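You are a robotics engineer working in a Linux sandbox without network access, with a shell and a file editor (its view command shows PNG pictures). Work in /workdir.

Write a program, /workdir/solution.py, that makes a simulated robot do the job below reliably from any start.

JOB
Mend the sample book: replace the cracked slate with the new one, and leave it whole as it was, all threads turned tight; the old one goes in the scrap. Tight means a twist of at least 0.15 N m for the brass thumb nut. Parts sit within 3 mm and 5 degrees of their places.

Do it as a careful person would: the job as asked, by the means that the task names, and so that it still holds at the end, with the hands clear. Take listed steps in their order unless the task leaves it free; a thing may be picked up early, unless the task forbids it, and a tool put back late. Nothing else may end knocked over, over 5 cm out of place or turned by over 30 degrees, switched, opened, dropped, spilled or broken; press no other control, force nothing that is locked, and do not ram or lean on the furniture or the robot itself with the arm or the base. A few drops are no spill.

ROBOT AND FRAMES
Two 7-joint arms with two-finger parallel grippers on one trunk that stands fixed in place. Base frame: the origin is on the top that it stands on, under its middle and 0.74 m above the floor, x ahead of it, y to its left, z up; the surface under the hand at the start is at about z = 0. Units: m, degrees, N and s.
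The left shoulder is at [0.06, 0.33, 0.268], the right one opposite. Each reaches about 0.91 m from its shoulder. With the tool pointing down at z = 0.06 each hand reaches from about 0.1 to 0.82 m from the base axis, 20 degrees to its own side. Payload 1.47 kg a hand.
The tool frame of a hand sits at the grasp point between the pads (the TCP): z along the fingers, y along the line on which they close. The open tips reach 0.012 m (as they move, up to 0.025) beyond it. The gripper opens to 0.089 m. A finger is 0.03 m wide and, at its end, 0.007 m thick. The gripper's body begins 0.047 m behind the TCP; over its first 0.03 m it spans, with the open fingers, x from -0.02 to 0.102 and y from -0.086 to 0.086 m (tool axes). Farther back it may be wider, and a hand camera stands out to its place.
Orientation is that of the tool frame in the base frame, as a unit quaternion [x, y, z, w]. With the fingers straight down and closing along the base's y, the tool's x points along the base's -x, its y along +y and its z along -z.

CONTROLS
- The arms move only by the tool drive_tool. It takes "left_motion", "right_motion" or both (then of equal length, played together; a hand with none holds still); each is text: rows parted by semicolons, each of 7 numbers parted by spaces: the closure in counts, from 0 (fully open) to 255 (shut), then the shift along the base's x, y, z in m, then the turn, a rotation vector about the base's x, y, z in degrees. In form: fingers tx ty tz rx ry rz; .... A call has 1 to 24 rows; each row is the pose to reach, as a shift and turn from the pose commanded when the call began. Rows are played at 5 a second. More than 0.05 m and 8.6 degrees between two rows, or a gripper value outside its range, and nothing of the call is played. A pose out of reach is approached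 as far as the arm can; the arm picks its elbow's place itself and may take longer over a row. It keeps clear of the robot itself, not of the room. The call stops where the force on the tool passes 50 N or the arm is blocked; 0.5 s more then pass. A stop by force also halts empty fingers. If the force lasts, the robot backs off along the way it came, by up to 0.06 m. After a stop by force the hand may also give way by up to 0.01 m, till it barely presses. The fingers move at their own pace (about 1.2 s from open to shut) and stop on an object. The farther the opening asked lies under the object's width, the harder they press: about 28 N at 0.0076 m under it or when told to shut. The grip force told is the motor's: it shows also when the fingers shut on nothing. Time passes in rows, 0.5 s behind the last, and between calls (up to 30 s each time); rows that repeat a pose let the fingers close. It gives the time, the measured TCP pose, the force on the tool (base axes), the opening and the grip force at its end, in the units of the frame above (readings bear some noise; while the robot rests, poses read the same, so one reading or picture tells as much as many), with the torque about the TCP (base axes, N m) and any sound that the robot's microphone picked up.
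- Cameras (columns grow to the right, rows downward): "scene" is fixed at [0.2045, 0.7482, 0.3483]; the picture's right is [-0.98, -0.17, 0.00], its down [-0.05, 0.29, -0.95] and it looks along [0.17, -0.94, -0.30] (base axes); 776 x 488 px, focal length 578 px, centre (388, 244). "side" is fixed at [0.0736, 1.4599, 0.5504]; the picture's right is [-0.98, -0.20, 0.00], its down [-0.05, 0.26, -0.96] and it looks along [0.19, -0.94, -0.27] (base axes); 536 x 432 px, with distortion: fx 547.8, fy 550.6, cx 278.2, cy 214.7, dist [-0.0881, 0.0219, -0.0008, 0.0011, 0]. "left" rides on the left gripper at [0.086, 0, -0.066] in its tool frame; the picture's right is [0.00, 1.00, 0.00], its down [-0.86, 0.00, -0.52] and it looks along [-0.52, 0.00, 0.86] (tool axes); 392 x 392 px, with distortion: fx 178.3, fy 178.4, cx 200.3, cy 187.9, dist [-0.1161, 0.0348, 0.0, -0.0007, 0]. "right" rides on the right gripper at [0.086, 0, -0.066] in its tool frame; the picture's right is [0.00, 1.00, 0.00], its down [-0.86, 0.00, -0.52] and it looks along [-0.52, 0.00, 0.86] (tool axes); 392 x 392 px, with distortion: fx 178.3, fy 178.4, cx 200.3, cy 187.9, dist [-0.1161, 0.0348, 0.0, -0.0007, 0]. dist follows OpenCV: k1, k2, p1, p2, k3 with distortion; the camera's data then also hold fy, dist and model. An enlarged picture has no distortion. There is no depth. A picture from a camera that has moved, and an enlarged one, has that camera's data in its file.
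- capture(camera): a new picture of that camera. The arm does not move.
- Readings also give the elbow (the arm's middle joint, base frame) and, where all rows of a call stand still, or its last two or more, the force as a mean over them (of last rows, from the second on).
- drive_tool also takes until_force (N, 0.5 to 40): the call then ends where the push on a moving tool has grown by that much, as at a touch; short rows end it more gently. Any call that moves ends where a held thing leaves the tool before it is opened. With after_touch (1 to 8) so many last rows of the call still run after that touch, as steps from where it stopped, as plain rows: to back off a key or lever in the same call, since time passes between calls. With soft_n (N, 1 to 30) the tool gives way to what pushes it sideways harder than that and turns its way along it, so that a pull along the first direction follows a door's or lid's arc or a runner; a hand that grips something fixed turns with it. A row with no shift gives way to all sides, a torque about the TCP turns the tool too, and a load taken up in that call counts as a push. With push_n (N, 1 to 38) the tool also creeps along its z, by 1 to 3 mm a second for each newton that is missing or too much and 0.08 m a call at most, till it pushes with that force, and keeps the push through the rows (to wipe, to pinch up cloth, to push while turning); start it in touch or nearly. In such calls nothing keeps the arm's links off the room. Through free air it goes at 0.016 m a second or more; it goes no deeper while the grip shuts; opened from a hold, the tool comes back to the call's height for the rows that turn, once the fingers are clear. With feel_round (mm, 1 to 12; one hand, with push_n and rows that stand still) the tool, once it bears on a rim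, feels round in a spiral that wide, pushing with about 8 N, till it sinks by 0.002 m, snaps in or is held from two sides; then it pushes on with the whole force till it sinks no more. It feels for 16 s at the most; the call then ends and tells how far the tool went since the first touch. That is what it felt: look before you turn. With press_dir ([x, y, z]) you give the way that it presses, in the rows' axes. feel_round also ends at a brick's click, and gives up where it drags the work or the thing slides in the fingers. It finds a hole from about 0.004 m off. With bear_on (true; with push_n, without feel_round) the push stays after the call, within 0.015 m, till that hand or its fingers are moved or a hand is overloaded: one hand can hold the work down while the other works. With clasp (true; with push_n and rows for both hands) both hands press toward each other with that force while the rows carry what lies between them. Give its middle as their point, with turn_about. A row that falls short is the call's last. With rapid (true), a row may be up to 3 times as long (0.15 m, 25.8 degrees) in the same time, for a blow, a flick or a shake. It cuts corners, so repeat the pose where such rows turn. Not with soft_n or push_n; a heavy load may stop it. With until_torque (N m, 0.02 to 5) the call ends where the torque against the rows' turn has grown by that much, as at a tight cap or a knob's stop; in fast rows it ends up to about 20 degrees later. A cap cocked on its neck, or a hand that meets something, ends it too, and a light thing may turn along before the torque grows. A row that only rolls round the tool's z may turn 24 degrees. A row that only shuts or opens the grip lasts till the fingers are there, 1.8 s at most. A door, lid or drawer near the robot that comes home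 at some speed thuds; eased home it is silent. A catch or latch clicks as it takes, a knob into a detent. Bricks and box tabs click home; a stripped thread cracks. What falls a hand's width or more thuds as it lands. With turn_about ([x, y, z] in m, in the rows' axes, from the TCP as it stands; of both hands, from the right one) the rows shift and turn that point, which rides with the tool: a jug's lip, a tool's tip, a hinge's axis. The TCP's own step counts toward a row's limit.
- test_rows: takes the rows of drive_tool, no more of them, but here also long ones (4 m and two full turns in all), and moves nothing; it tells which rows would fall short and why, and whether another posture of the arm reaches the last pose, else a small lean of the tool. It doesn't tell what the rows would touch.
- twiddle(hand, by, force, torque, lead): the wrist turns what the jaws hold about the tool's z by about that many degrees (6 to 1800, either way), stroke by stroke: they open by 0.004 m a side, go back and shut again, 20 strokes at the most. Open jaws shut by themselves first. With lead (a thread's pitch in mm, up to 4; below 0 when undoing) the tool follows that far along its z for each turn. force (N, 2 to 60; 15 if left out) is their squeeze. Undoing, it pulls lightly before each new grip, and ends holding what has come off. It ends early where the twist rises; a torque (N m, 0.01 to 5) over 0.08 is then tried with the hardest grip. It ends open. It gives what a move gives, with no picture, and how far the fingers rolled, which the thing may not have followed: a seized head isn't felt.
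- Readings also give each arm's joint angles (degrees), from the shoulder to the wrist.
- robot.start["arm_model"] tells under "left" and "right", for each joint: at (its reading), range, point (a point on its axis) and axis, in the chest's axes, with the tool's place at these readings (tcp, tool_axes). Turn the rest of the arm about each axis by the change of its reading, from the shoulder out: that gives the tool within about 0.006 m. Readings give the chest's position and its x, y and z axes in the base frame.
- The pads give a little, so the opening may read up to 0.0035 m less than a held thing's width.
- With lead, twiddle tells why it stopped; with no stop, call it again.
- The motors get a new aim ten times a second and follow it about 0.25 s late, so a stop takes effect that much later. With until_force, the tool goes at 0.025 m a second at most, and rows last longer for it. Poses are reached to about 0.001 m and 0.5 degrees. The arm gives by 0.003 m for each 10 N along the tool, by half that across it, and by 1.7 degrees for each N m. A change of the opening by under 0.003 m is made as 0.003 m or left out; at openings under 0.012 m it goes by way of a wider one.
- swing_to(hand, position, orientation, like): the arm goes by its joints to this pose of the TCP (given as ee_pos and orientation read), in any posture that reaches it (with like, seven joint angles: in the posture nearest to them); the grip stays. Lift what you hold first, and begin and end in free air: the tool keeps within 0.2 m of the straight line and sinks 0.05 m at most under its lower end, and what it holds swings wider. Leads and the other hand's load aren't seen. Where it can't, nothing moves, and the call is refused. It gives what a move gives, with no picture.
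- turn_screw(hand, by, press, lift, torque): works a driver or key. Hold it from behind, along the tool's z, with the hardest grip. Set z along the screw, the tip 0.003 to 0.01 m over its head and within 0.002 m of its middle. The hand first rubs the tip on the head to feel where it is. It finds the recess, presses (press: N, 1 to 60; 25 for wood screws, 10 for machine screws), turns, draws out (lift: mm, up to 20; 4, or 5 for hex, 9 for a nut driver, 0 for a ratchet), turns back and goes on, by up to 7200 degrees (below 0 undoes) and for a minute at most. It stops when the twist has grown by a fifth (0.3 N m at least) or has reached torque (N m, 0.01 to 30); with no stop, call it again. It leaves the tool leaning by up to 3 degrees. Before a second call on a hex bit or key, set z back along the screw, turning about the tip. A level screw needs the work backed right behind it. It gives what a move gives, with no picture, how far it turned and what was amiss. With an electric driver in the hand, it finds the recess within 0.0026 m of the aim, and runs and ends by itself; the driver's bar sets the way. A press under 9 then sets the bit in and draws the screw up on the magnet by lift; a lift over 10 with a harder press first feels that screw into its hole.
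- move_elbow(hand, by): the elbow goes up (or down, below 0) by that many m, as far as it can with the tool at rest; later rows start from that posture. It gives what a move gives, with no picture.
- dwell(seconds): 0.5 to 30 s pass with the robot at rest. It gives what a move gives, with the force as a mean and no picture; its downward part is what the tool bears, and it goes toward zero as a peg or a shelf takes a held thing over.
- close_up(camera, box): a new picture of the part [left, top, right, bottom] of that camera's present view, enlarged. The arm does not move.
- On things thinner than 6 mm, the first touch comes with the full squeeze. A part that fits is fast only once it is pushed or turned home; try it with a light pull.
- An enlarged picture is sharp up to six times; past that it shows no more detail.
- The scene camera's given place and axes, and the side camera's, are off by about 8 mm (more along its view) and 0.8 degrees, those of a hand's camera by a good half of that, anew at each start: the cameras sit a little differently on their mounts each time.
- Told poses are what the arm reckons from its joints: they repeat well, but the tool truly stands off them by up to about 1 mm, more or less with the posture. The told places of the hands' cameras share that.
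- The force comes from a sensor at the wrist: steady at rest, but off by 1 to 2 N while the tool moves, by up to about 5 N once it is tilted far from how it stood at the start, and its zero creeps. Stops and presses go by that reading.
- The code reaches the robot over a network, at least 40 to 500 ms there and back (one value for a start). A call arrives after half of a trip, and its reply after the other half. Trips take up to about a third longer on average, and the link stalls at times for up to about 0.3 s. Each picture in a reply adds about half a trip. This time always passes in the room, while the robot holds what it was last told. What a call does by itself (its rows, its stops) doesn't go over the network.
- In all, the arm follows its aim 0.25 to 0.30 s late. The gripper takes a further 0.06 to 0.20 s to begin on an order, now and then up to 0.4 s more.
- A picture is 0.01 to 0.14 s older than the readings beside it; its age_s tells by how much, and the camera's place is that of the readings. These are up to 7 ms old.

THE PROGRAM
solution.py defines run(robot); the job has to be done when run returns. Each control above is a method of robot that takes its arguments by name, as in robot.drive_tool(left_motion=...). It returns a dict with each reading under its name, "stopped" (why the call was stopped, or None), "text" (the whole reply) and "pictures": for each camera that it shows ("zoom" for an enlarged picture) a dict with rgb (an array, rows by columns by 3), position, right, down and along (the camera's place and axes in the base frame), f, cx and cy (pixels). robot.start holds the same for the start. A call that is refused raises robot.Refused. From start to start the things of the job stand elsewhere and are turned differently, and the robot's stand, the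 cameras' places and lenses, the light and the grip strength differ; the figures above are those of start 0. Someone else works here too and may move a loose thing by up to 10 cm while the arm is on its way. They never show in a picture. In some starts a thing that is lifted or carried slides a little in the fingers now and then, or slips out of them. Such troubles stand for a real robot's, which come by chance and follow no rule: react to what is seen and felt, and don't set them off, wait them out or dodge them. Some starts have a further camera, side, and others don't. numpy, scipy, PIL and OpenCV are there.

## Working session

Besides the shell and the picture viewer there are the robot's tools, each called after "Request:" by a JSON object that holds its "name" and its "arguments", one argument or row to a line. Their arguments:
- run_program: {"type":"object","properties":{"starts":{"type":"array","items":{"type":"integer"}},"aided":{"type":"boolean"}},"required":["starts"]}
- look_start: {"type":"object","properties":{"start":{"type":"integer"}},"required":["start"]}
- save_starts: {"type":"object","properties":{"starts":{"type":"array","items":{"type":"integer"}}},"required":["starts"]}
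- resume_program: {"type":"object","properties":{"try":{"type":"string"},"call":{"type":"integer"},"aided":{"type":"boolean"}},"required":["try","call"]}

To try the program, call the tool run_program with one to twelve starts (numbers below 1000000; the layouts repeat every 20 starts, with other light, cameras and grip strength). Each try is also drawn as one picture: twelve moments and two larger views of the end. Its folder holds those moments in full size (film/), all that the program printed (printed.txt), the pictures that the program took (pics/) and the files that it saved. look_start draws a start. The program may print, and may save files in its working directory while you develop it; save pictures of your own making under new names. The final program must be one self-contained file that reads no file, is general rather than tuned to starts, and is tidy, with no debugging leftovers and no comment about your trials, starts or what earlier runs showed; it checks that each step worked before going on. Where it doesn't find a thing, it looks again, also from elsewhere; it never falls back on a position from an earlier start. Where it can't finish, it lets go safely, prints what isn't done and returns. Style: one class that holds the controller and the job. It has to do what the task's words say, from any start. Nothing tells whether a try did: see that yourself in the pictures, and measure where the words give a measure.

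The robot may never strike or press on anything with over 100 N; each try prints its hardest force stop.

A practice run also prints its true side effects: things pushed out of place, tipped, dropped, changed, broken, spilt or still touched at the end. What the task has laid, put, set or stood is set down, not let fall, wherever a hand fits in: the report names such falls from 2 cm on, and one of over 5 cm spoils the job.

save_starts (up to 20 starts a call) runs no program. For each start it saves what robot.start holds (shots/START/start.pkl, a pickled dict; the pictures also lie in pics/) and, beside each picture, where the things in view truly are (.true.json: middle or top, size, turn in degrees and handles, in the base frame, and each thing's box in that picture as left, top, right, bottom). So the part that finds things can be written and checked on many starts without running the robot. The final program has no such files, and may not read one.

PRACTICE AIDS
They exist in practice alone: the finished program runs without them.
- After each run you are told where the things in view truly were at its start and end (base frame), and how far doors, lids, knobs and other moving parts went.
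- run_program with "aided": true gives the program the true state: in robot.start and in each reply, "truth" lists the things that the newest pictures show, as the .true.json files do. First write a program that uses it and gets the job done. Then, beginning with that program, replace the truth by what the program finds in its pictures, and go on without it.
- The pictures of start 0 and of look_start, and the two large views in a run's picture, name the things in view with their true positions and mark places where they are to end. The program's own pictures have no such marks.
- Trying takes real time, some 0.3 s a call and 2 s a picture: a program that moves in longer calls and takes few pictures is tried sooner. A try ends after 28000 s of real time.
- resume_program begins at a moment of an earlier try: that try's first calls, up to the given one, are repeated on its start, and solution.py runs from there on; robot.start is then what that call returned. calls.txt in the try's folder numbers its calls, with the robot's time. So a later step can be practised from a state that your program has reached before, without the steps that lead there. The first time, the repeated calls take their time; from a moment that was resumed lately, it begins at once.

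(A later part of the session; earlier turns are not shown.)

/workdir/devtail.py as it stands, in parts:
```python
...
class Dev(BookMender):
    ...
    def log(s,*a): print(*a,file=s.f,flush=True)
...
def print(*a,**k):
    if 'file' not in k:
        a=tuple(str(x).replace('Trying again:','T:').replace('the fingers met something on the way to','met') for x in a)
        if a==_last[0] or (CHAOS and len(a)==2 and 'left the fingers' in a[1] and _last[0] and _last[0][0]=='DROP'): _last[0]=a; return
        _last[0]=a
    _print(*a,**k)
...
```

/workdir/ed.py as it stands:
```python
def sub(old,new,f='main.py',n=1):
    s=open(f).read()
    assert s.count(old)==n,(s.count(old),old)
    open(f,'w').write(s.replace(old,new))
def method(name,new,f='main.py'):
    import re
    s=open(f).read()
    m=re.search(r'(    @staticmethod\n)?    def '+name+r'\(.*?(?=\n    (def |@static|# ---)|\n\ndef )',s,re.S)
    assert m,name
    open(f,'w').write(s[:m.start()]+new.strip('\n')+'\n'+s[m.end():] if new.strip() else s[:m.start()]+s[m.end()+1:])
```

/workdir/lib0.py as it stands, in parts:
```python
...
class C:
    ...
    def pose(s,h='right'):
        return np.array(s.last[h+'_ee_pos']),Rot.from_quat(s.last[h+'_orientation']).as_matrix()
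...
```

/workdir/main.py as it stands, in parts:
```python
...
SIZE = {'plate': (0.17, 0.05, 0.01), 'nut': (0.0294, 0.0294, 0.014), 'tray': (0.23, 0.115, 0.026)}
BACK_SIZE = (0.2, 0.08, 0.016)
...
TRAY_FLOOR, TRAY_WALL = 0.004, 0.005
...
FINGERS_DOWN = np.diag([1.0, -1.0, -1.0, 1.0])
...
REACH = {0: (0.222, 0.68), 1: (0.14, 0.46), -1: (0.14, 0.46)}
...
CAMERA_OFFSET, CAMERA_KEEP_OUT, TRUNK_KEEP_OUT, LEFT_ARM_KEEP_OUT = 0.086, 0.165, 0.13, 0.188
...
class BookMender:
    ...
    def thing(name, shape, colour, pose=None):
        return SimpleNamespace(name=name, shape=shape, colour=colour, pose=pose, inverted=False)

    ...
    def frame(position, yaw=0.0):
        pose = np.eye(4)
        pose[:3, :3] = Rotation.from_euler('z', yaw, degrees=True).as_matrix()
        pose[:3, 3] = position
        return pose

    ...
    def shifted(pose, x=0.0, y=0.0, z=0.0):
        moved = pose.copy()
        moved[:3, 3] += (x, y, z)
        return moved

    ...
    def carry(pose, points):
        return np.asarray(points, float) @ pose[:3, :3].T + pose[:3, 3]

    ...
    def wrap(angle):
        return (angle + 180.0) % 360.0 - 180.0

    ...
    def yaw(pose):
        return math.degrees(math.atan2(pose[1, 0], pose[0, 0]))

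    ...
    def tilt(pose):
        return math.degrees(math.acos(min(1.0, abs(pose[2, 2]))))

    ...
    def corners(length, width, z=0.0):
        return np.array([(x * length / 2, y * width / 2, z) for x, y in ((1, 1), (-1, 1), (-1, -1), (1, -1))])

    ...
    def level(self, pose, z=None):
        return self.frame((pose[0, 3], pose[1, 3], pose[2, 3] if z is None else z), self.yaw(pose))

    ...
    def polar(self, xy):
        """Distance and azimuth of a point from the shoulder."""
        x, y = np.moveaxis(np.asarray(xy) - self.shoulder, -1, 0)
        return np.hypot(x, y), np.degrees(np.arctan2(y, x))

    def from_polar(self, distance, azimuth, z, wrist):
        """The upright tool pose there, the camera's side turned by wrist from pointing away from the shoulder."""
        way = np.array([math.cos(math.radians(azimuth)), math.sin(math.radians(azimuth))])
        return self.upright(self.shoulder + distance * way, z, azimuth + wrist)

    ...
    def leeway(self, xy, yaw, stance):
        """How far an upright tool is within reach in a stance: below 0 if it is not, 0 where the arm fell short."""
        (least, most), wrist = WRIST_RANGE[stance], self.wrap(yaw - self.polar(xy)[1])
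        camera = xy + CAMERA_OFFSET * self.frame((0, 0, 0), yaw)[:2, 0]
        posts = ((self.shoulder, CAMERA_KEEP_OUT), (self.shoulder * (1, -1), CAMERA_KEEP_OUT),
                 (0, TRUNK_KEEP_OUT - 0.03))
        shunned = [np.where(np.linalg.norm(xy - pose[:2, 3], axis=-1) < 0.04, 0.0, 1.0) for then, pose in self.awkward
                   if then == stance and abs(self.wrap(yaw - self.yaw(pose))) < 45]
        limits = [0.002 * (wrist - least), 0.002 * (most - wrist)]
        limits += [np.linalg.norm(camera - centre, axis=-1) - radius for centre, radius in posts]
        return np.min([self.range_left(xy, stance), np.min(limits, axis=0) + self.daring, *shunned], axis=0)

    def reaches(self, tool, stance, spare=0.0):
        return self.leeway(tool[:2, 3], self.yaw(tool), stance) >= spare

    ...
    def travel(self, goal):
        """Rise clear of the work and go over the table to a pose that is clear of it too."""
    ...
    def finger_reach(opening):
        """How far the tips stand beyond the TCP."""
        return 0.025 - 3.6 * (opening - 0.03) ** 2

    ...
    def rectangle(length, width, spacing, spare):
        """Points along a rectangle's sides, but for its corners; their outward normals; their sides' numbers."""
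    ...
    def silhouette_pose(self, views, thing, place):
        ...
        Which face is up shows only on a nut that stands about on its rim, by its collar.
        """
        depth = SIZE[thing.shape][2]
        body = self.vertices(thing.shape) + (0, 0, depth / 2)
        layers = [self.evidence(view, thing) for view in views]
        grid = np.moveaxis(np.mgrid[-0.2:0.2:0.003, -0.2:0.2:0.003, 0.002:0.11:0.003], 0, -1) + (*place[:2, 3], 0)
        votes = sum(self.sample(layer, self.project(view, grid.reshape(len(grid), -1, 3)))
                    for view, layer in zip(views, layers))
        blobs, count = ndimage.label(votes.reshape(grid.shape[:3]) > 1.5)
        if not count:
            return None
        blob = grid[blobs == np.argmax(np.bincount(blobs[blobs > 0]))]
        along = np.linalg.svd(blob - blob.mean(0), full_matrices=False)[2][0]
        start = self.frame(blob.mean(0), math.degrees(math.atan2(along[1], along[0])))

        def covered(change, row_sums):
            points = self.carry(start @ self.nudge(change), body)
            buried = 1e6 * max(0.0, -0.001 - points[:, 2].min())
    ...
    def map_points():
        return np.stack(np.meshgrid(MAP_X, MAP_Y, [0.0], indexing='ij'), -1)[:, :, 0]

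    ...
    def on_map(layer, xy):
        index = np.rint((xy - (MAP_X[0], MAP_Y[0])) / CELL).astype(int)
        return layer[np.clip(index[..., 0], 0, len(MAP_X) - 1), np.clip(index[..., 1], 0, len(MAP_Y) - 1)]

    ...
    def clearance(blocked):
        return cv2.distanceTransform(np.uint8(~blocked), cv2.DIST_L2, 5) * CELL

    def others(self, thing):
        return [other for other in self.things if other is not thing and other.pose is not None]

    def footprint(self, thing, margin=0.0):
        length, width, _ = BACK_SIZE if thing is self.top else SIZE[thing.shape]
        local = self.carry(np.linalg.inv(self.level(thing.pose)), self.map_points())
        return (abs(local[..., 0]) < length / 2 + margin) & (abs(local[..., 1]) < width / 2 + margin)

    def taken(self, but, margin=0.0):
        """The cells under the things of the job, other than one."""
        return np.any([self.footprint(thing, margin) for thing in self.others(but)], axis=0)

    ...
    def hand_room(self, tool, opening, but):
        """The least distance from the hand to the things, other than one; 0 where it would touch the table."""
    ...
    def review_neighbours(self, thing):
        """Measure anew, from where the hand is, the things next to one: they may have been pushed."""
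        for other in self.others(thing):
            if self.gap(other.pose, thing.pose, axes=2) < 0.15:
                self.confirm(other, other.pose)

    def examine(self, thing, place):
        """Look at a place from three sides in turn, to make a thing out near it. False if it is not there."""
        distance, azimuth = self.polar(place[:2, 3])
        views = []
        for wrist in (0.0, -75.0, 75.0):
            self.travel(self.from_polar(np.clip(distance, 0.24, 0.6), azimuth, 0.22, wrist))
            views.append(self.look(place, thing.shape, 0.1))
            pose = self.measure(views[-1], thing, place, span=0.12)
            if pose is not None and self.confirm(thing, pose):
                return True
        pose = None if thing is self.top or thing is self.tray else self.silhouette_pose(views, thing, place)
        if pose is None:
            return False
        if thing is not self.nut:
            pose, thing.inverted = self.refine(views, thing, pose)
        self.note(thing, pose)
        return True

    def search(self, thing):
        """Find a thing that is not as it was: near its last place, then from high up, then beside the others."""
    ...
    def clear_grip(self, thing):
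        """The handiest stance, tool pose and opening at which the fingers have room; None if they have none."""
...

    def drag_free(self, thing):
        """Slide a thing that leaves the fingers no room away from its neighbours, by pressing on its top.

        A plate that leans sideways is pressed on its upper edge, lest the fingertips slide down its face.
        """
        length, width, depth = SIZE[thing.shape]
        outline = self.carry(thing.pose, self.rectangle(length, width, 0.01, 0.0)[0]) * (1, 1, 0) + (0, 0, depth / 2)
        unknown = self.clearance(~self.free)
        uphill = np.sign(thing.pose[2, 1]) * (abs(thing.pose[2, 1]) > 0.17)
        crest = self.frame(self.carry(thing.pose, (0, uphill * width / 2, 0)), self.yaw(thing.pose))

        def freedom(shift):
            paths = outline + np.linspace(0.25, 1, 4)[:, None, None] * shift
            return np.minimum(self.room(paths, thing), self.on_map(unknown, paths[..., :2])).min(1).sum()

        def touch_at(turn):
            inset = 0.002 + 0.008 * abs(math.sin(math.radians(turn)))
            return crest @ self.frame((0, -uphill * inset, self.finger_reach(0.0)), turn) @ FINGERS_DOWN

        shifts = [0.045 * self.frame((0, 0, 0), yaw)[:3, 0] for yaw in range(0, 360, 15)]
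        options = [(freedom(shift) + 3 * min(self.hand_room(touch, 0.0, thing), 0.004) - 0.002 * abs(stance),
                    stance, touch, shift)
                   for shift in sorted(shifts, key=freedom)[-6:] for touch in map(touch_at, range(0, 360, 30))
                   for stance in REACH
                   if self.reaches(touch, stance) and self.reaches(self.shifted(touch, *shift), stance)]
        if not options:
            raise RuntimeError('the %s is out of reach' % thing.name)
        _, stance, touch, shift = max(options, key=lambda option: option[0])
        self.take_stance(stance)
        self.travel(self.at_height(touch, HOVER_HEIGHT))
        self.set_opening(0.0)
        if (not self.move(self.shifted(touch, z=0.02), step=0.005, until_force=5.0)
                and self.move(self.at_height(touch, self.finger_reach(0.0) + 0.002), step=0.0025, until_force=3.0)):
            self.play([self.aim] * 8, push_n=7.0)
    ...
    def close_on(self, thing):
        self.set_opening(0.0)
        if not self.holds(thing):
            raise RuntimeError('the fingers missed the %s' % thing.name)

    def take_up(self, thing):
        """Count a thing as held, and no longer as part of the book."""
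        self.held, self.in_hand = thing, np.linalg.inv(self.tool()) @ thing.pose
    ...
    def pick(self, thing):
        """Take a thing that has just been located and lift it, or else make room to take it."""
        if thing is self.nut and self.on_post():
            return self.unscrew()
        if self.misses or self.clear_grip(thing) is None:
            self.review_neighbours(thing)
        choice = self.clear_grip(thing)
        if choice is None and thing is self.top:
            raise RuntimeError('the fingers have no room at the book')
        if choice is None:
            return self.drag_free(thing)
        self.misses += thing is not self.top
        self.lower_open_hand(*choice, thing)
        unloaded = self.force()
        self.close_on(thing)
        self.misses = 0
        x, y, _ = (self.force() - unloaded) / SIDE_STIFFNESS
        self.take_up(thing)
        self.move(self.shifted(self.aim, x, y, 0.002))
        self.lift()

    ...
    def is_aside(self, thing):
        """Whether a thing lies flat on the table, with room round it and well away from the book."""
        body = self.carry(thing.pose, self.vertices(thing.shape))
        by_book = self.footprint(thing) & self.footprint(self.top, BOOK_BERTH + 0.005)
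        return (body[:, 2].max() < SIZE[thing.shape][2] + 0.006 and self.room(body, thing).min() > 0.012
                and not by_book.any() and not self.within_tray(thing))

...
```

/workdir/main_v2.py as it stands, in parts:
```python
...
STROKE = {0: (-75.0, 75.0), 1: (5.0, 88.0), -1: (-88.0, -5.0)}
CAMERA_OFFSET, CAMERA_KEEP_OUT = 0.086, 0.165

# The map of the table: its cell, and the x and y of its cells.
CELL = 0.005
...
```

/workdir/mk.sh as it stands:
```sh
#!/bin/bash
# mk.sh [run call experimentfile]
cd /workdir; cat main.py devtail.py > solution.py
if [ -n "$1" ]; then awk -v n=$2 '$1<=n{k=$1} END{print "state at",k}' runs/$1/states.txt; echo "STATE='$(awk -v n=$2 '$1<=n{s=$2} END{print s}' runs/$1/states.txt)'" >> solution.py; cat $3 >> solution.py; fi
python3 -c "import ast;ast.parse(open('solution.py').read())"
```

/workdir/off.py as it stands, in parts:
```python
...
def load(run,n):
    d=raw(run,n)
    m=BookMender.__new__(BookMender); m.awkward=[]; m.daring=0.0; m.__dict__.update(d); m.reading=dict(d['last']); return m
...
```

```bash
cd /workdir; cat ed.py; cat off.py; cat > e.py <<'EOF'
from ed import *
sub('''    def drag_free(self, thing):
        """Slide a thing that leaves the fingers no room away from its neighbours, by pressing on its top.

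        A plate that leans sideways is pressed on its upper edge, lest the fingertips slide down its face.
        """
        length, width, depth = SIZE[thing.shape]
        outline = self.carry(thing.pose, self.rectangle(length, width, 0.01, 0.0)[0]) * (1, 1, 0) + (0, 0, depth / 2)
        unknown = self.clearance(~self.free)
        uphill = np.sign(thing.pose[2, 1]) * (abs(thing.pose[2, 1]) > 0.17)
        crest = self.frame(self.carry(thing.pose, (0, uphill * width / 2, 0)), self.yaw(thing.pose))

        def freedom(shift):
            paths = outline + np.linspace(0.25, 1, 4)[:, None, None] * shift
            return np.minimum(self.room(paths, thing), self.on_map(unknown, paths[..., :2])).min(1).sum()

        def touch_at(turn):
            inset = 0.002 + 0.008 * abs(math.sin(math.radians(turn)))
            return crest @ self.frame((0, -uphill * inset, self.finger_reach(0.0)), turn) @ FINGERS_DOWN

        shifts = [0.045 * self.frame((0, 0, 0), yaw)[:3, 0] for yaw in range(0, 360, 15)]
        options = [(freedom(shift) + 3 * min(self.hand_room(touch, 0.0, thing), 0.004) - 0.002 * abs(stance),
                    stance, touch, shift)
                   for shift in sorted(shifts, key=freedom)[-6:] for touch in map(touch_at, range(0, 360, 30))
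                   for stance in REACH
                   if self.reaches(touch, stance) and self.reaches(self.shifted(touch, *shift), stance)]
''','''    def ways_out(self, thing):
        """The best shifts that take a thing away from its neighbours, or from the walls if it lies in the tray."""
        length, width, _ = SIZE[thing.shape]
        outline = self.carry(thing.pose, self.rectangle(length, width, 0.005, 0.0)[0])
        in_tray = self.on_map(self.footprint(self.tray), thing.pose[:2, 3])
        blocked = ~self.footprint(self.tray, -TRAY_WALL) if in_tray else ~self.free | self.taken(thing)
        room = self.clearance(blocked) - self.clearance(~blocked)

        def freedom(shift):
            gaps = self.on_map(room, (outline + np.linspace(0.25, 1, 4)[:, None, None] * shift)[..., :2])
            return gaps.min(1).sum() + np.minimum(gaps, 0.02).mean(1).sum()

        shifts = [0.045 * self.frame((0, 0, 0), yaw)[:3, 0] for yaw in range(0, 360, 15)]
        return [(freedom(shift), shift) for shift in sorted(shifts, key=freedom)[-6:]]

    def drag_free(self, thing):
        """Slide a thing that leaves the fingers no room away from its neighbours, by pressing on its top.

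        A plate that leans sideways is pressed on its upper edge, lest the fingertips slide down its face.
        """
        _, width, depth = SIZE[thing.shape]
        uphill = np.sign(thing.pose[2, 1]) * (abs(thing.pose[2, 1]) > 0.17)
        crest = self.frame(self.carry(thing.pose, (0, uphill * width / 2, 0)), self.yaw(thing.pose))

        def touch_at(turn):
            inset = 0.002 + 0.008 * abs(math.sin(math.radians(turn)))
            return crest @ self.frame((0, -uphill * inset, self.finger_reach(0.0)), turn) @ FINGERS_DOWN

        options = [(freedom + 3 * min(self.hand_room(touch, 0.0, thing), 0.004) - 0.002 * abs(stance),
                    stance, touch, shift)
                   for freedom, shift in self.ways_out(thing) for touch in map(touch_at, range(0, 360, 30))
                   for stance in REACH
                   if self.reaches(touch, stance) and self.reaches(self.shifted(touch, *shift), stance)]
''')
sub('''        if self.misses or self.clear_grip(thing) is None:
            self.review_neighbours(thing)
''','''        if self.misses or not (thing is self.top or self.is_aside(thing)) or self.clear_grip(thing) is None:
            self.review_neighbours(thing)
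''')
sub('''            raise RuntimeError('the fingers missed the %s' % thing.name)
''','''            raise RuntimeError('the fingers missed the %s' % thing.name)
        if self.width() > SIZE[thing.shape][1] + 0.0025:
            raise RuntimeError('the fingers caught more than the %s' % thing.name)
''')
sub('''        distance, azimuth = self.polar(place[:2, 3])
        views = []
        for wrist in (0.0, -75.0, 75.0):
            self.travel(self.from_polar(np.clip(distance, 0.24, 0.6), azimuth, 0.22, wrist))
''','''        distance, azimuth = self.polar(place[:2, 3])
        views = []
        for wrist in (0.0, -75.0, 75.0):
            tools = [self.from_polar(np.clip(distance, 0.24, 0.6), share * azimuth, 0.22, wrist)
                     for share in np.linspace(1, 0, 20)]
            self.travel(next((tool for tool in tools if self.reaches(tool, 0, 0.001)), tools[-1]))
''')
sub('''        blobs, count = ndimage.label(votes.reshape(grid.shape[:3]) > 1.5)
''','''        on_table = np.linalg.norm(grid[..., :2], axis=-1) > TRUNK_RADIUS
        blobs, count = ndimage.label((votes.reshape(grid.shape[:3]) > 1.5) & on_table & (grid[..., 0] > 0))
''')
EOF
grep -n "TRUNK" main.py
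```

```text
def sub(old,new,f='main.py',n=1):
    s=open(f).read()
    assert s.count(old)==n,(s.count(old),old)
    open(f,'w').write(s.replace(old,new))
def method(name,new,f='main.py'):
    import re
    s=open(f).read()
    m=re.search(r'(    @staticmethod\n)?    def '+name+r'\(.*?(?=\n    (def |@static|# ---)|\n\ndef )',s,re.S)
    assert m,name
    open(f,'w').write(s[:m.start()]+new.strip('\n')+'\n'+s[m.end():] if new.strip() else s[:m.start()]+s[m.end()+1:])
import sys,pickle,json,glob,time,zlib,base64,numpy as np,cv2,types
import main,cam
from main import *
np.set_printoptions(precision=4,suppress=True,linewidth=200)
def raw(run,n):
    line=[l for l in open(f'runs/{run}/states.txt') if int(l.split()[0])<=n][-1]
    return pickle.loads(zlib.decompress(base64.b64decode(line.split()[1])))[1]
def load(run,n):
    d=raw(run,n)
    m=BookMender.__new__(BookMender); m.awkward=[]; m.daring=0.0; m.__dict__.update(d); m.reading=dict(d['last']); return m
def old(run,n):
    d=raw(run,n); S=int(run.split('start')[1])%20
    m=BookMender(types.SimpleNamespace(start=pickle.load(open(f'shots/{S}/start.pkl','rb'))))
    m.reading=dict(d['last']); m.stance=0
    for k in('mount_error','bracket','table_colour'):
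        v=d[k]; setattr(m,k,v['right'] if isinstance(v,dict) else v)
    m.free,m.tall=d['free'],d['tall']
    m.top.pose=d['cover'].pose; m.tray.pose=d['tray'].pose; m.new_slate.pose=d['new_slate'].pose; m.nut.pose=d['nut'].pose
    m.d=d
    return m
def view(m,base,width=None):
    p=cam.load(base); b=m.bracket
    T=m.told_pose(p)@np.linalg.inv(b)
    m.reading['right_ee_pos']=T[:3,3]; m.reading['right_orientation']=Rotation.from_matrix(T[:3,:3]).as_quat()
    if width: m.reading['right_grip_width']=width
    return m.read_picture(p)
def draw(m,v,thing,pose,k=2):
    im=cv2.resize(np.uint8(v.rgb[...,::-1]*(0.6+0.4*m.clear_for(v,thing)[...,None])),None,fx=k,fy=k,interpolation=cv2.INTER_CUBIC)
    if pose is not None:
        mk_=m.trace(v,thing,pose,0.002)
        for p in mk_.seen: cv2.circle(im,tuple(int(round((x*k+.5*(k-1))*16)) for x in p),20,(0,255,0),-1,cv2.LINE_AA,4)
        for p in m.project(v,m.carry(pose,m.edges(v,thing.shape,pose)[0])): cv2.circle(im,tuple(int(round((x*k+.5*(k-1))*16)) for x in p),10,(0,0,255),-1,cv2.LINE_AA,4)
    return im
def show(m,p): return None if p is None else (np.round(p[:3,3]*1000,1).tolist(),round(m.yaw(p),2),round(m.tilt(p),2))
def pic(run,call):
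    mine=[int(l.split()[0]) for l in open(f'runs/{run}/log.txt') if l[0].isdigit() and l.split()[1]=='PIC']
    kinds=[l.split()[-1] for l in open(f'runs/{run}/calls.txt') if l.split()[-1] in('close_up','capture')]
    k=len(kinds)-len(mine)+mine.index(call); assert kinds[k]=='close_up'
    zs=sorted(glob.glob(f'runs/{run}/pics/*_zoom.png'),key=lambda p:int(p.split('/')[-1].split('_')[0]))
    return zs[len(zs)-kinds[k:].count('close_up')][:-4]
def at(run,call):
    m=load(run,call-1)
    for t in m.things+[m.top]:
        if not hasattr(t,'inverted'): t.inverted=False
    return m,view(m,pic(run,call))
def wire(m,v,shape,pose,k=1,col=(0,255,0)):
    im=np.uint8(v.rgb[...,::-1]).copy()
    if pose is not None:
        p=m.project(v,m.carry(pose,m.vertices(shape))); n=len(p)//2
        for a in range(n):
            for i,j,c in((a,(a+1)%n,col),(a,a+n,(0,0,255))): cv2.line(im,tuple(np.int32(p[i]*16)),tuple(np.int32(p[j]*16)),c,1,cv2.LINE_AA,4)
    return im
53:CAMERA_OFFSET, CAMERA_KEEP_OUT, TRUNK_KEEP_OUT, LEFT_ARM_KEEP_OUT = 0.086, 0.165, 0.13, 0.188
172:                       np.linalg.norm(xy, axis=-1) - TRUNK_KEEP_OUT,
180:                 (0, TRUNK_KEEP_OUT - 0.03))
790:        spots = spots[(self.on_map(room, spots) > width / 2) & (spots[:, 0] > TRUNK_KEEP_OUT)]
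```

View /workdir/runs/059_start3026/sil257.jpg

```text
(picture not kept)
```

```bash
cd /workdir; cat >> e.py <<'EOF'
sub('''CAMERA_OFFSET, CAMERA_KEEP_OUT, TRUNK_KEEP_OUT, LEFT_ARM_KEEP_OUT = 0.086, 0.165, 0.13, 0.188
''','''CAMERA_OFFSET, CAMERA_KEEP_OUT = 0.086, 0.165
TRUNK_RADIUS, TRUNK_KEEP_OUT, LEFT_ARM_KEEP_OUT = 0.1, 0.13, 0.188
''')
sub('''        posts = ((self.shoulder, CAMERA_KEEP_OUT), (self.shoulder * (1, -1), CAMERA_KEEP_OUT),
                 (0, TRUNK_KEEP_OUT - 0.03))
''','''        posts = ((self.shoulder, CAMERA_KEEP_OUT), (self.shoulder * (1, -1), CAMERA_KEEP_OUT), (0, TRUNK_RADIUS))
''')
sub('''        on_table = np.linalg.norm(grid[..., :2], axis=-1) > TRUNK_RADIUS
        blobs, count = ndimage.label((votes.reshape(grid.shape[:3]) > 1.5) & on_table & (grid[..., 0] > 0))
''','''        before_trunk = (grid[..., 0] > 0) & (np.linalg.norm(grid[..., :2], axis=-1) > TRUNK_RADIUS)
        blobs, count = ndimage.label((votes.reshape(grid.shape[:3]) > 1.5) & before_trunk)
''')
EOF
python3 e.py; cat > t_drag.py <<'EOF'
from off import *
import re
cases=[]
for f in sorted(glob.glob('runs/0[345]*/log.txt')):
    run=f.split('/')[1]; n=0
    for l in open(f):
        if l[0].isdigit(): n=int(l.split()[0])
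        if l.startswith('   DRAG'):
            p=[float(x) for x in re.search(r'\(([-\d. ]+) y',l).group(1).split()]
            cases.append((run,n,p))
print(len(cases))
ims=[]
for run,n,p in cases:
    try: m=load(run,n)
    except Exception as e: print(run,n,e); continue
    ts=[t for t in m.things if t.pose is not None and np.linalg.norm(t.pose[:3,3]*1000-p)<0.5]
    if not ts or p[0]<50: continue
    t=ts[0]; L,W,D=SIZE[t.shape]
    outline=m.carry(t.pose,m.rectangle(L,W,0.01,0.0)[0])*(1,1,0)+(0,0,D/2); unk=m.clearance(~m.free)
    def fr(s):
        paths=outline+np.linspace(.25,1,4)[:,None,None]*s
        return np.minimum(m.room(paths,t),m.on_map(unk,paths[...,:2])).min(1).sum()
    shifts=[0.045*m.frame((0,0,0),y)[:3,0] for y in range(0,360,15)]
    old=max(shifts,key=fr); new=m.ways_out(t)[-1][1]
    ang=abs(m.wrap(math.degrees(math.atan2(old[1],old[0])-math.atan2(new[1],new[0]))))
    if ang<20: continue
    im=np.full((230,230,3),255,np.uint8); c=t.pose[:2,3]
    P=lambda q:np.int32((np.asarray(q)[...,:2]-c)[...,::-1]*-650+115)
    for q in m.map_points()[~m.free]:
        cv2.circle(im,tuple(P(q).tolist()),2,(200,200,200),-1)
    for o in m.others(t):
        l,w,_=BACK_SIZE if o is m.top else SIZE[o.shape]
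        cv2.polylines(im,[P(m.carry(o.pose,m.corners(l,w)))],True,(0,0,200) if o is m.tray else (0,0,0),2)
    cv2.polylines(im,[P(m.carry(t.pose,m.corners(L,W)))],True,(255,0,0),1)
    cv2.arrowedLine(im,(115,115),tuple(P(c+old[:2]).tolist()),(0,128,255),2); cv2.arrowedLine(im,(115,115),tuple(P(c+new[:2]).tolist()),(0,170,0),2)
    cv2.putText(im,'%s %d z%d t%d'%(run[:3]+run[9:],n,p[2],m.tilt(t.pose)),(2,12),0,0.45,(0,0,0)); im[:,-1]=0; im[-1]=0; ims.append(im)
print(len(ims)); ims=ims[-24:]
while len(ims)%6: ims.append(ims[0]*0)
cv2.imwrite('v/a.png',np.vstack([np.hstack(ims[i:i+6]) for i in range(0,len(ims),6)]))
EOF
python3 t_drag.py
```

```text
533
032_start23 0 list index out of range
033_start22 0 list index out of range
112
```

View /workdir/v/a.png

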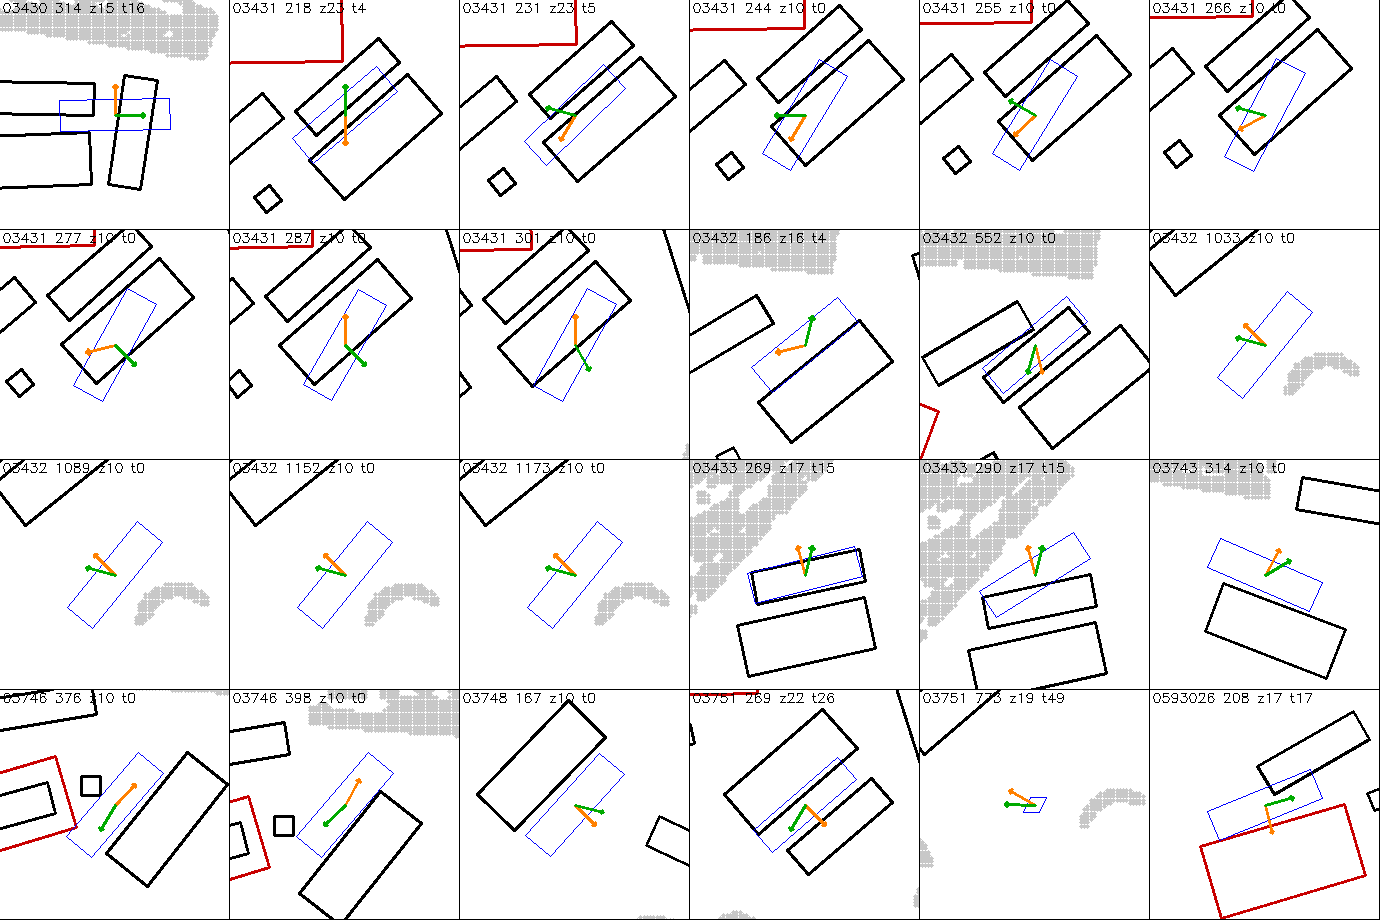

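```bash
cd /workdir; cat > e.py <<'EOF'
from ed import *
method('footprint','''
    def outside(self, thing, points):
        """How far the points are beyond a thing's outline, seen from above; below 0 within it."""
        size = np.array(BACK_SIZE if thing is self.top else SIZE[thing.shape])
        return (abs(self.carry(np.linalg.inv(self.level(thing.pose)), points)) - size / 2)[..., :2].max(-1)

    def footprint(self, thing, margin=0.0):
        return self.outside(thing, self.map_points()) < margin
''')
method('ways_out','''
    def ways_out(self, thing):
        """The best shifts, each with its merit, that take a thing clear of its neighbours or of the tray's walls."""
        outline = self.carry(thing.pose, self.rectangle(*SIZE[thing.shape][:2], 0.005, 0.0)[0])
        unknown, in_tray = self.clearance(~self.free), self.outside(self.tray, thing.pose[:3, 3]) < 0

        def freedom(shift):
            paths = outline + np.linspace(0.25, 1, 4)[:, None, None] * shift
            gaps = [self.on_map(unknown, paths[..., :2]), *(self.outside(other, paths) for other in self.others(thing))]
            gaps = -TRAY_WALL - self.outside(self.tray, paths) if in_tray else np.min(gaps, axis=0)
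            return gaps.min(1).sum() + 2 * np.minimum(gaps, 0.02).mean(1).sum()

        shifts = [0.045 * self.frame((0, 0, 0), self.yaw(thing.pose) + turn)[:3, 0] for turn in range(0, 360, 15)]
        return [(freedom(shift), shift) for shift in sorted(shifts, key=freedom)[-6:]]
''')
EOF
python3 e.py; sed -i "s/if ang<20: continue/if ang<35 or run.endswith('34_start31') and n>235: continue/" t_drag.py; python3 t_drag.py; awk 'length>120' main.py
```

```text
533
032_start23 0 list index out of range
033_start22 0 list index out of range
107
```

View /workdir/v/a.png

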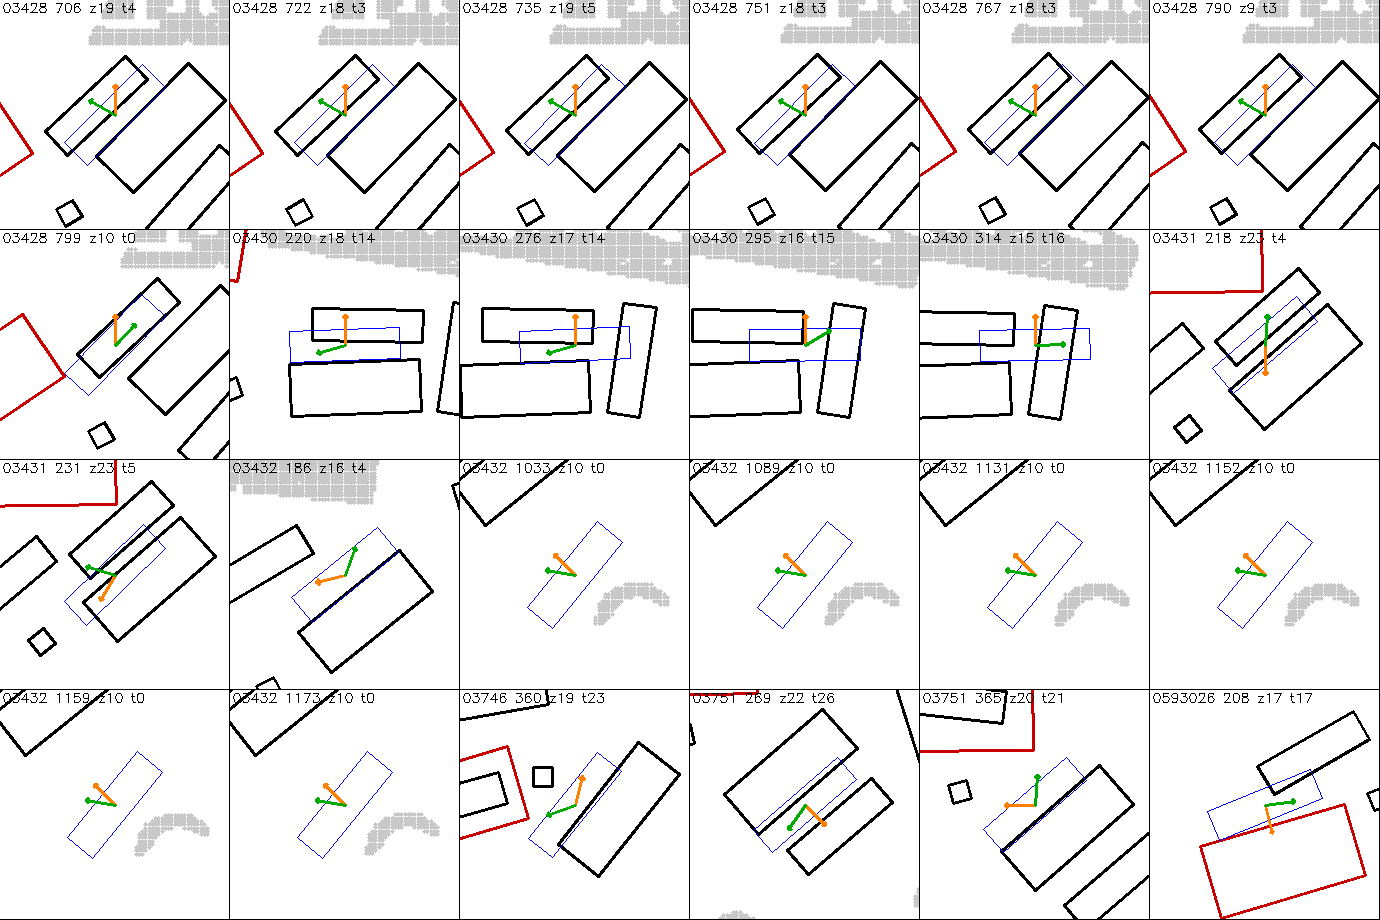

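```bash
cd /workdir; cat > e.py <<'EOF'
from ed import *
method('ways_out','''
    def ways_out(self, thing):
        """The best shifts, each with its merit, that take a thing clear of its neighbours or of the tray's walls.

        It may slide over a loose part or push it, but should leave the book and the tray where they are.
        """
        outline = self.carry(thing.pose, self.rectangle(*SIZE[thing.shape][:2], 0.005, 0.0)[0])
        unknown, in_tray = self.clearance(~self.free), self.outside(self.tray, thing.pose[:3, 3]) < 0

        def freedom(shift):
            paths = outline + np.linspace(0.25, 1, 4)[:, None, None] * shift
            gaps = self.on_map(unknown, paths[..., :2])
            for other in self.others(thing):
                gap = self.outside(other, paths)
                gaps = np.minimum(gaps, gap if other is self.top or other is self.tray else np.maximum(gap, -0.002))
            if in_tray:
                gaps = -TRAY_WALL - self.outside(self.tray, paths)
            return gaps.min(1).sum() + 2 * np.minimum(gaps, 0.02).mean(1).sum()

        shifts = [0.045 * self.frame((0, 0, 0), self.yaw(thing.pose) + turn)[:3, 0] for turn in range(0, 360, 15)]
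        return [(freedom(shift), shift) for shift in sorted(shifts, key=freedom)[-6:]]
''')
EOF
python3 e.py; sed -i "s/if ang<35 or run.endswith('34_start31') and n>235: continue/if ang<35 or run.endswith('34_start31') and n>235 or n>1000 or run.endswith('34_start28') and n>710: continue/" t_drag.py; python3 t_drag.py; awk 'length>120' main.py
```

```text
533
032_start23 0 list index out of range
033_start22 0 list index out of range
128
```

View /workdir/v/a.png

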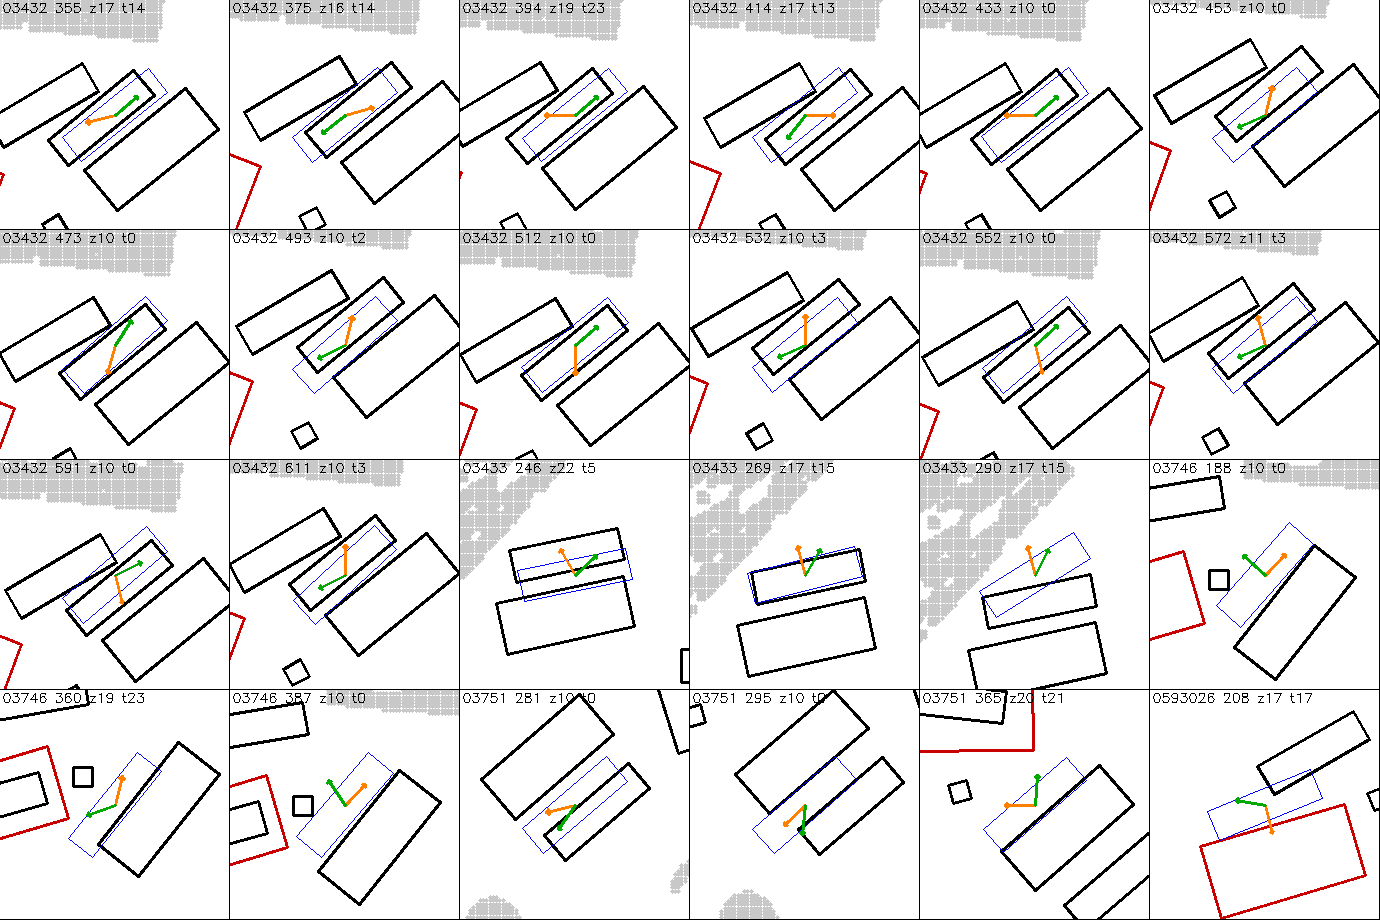

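```bash
cd /workdir; cp main.py main_v11.py; ./mk.sh; python3 -m pyflakes main.py 2>/dev/null
```

```text
(no output)
```

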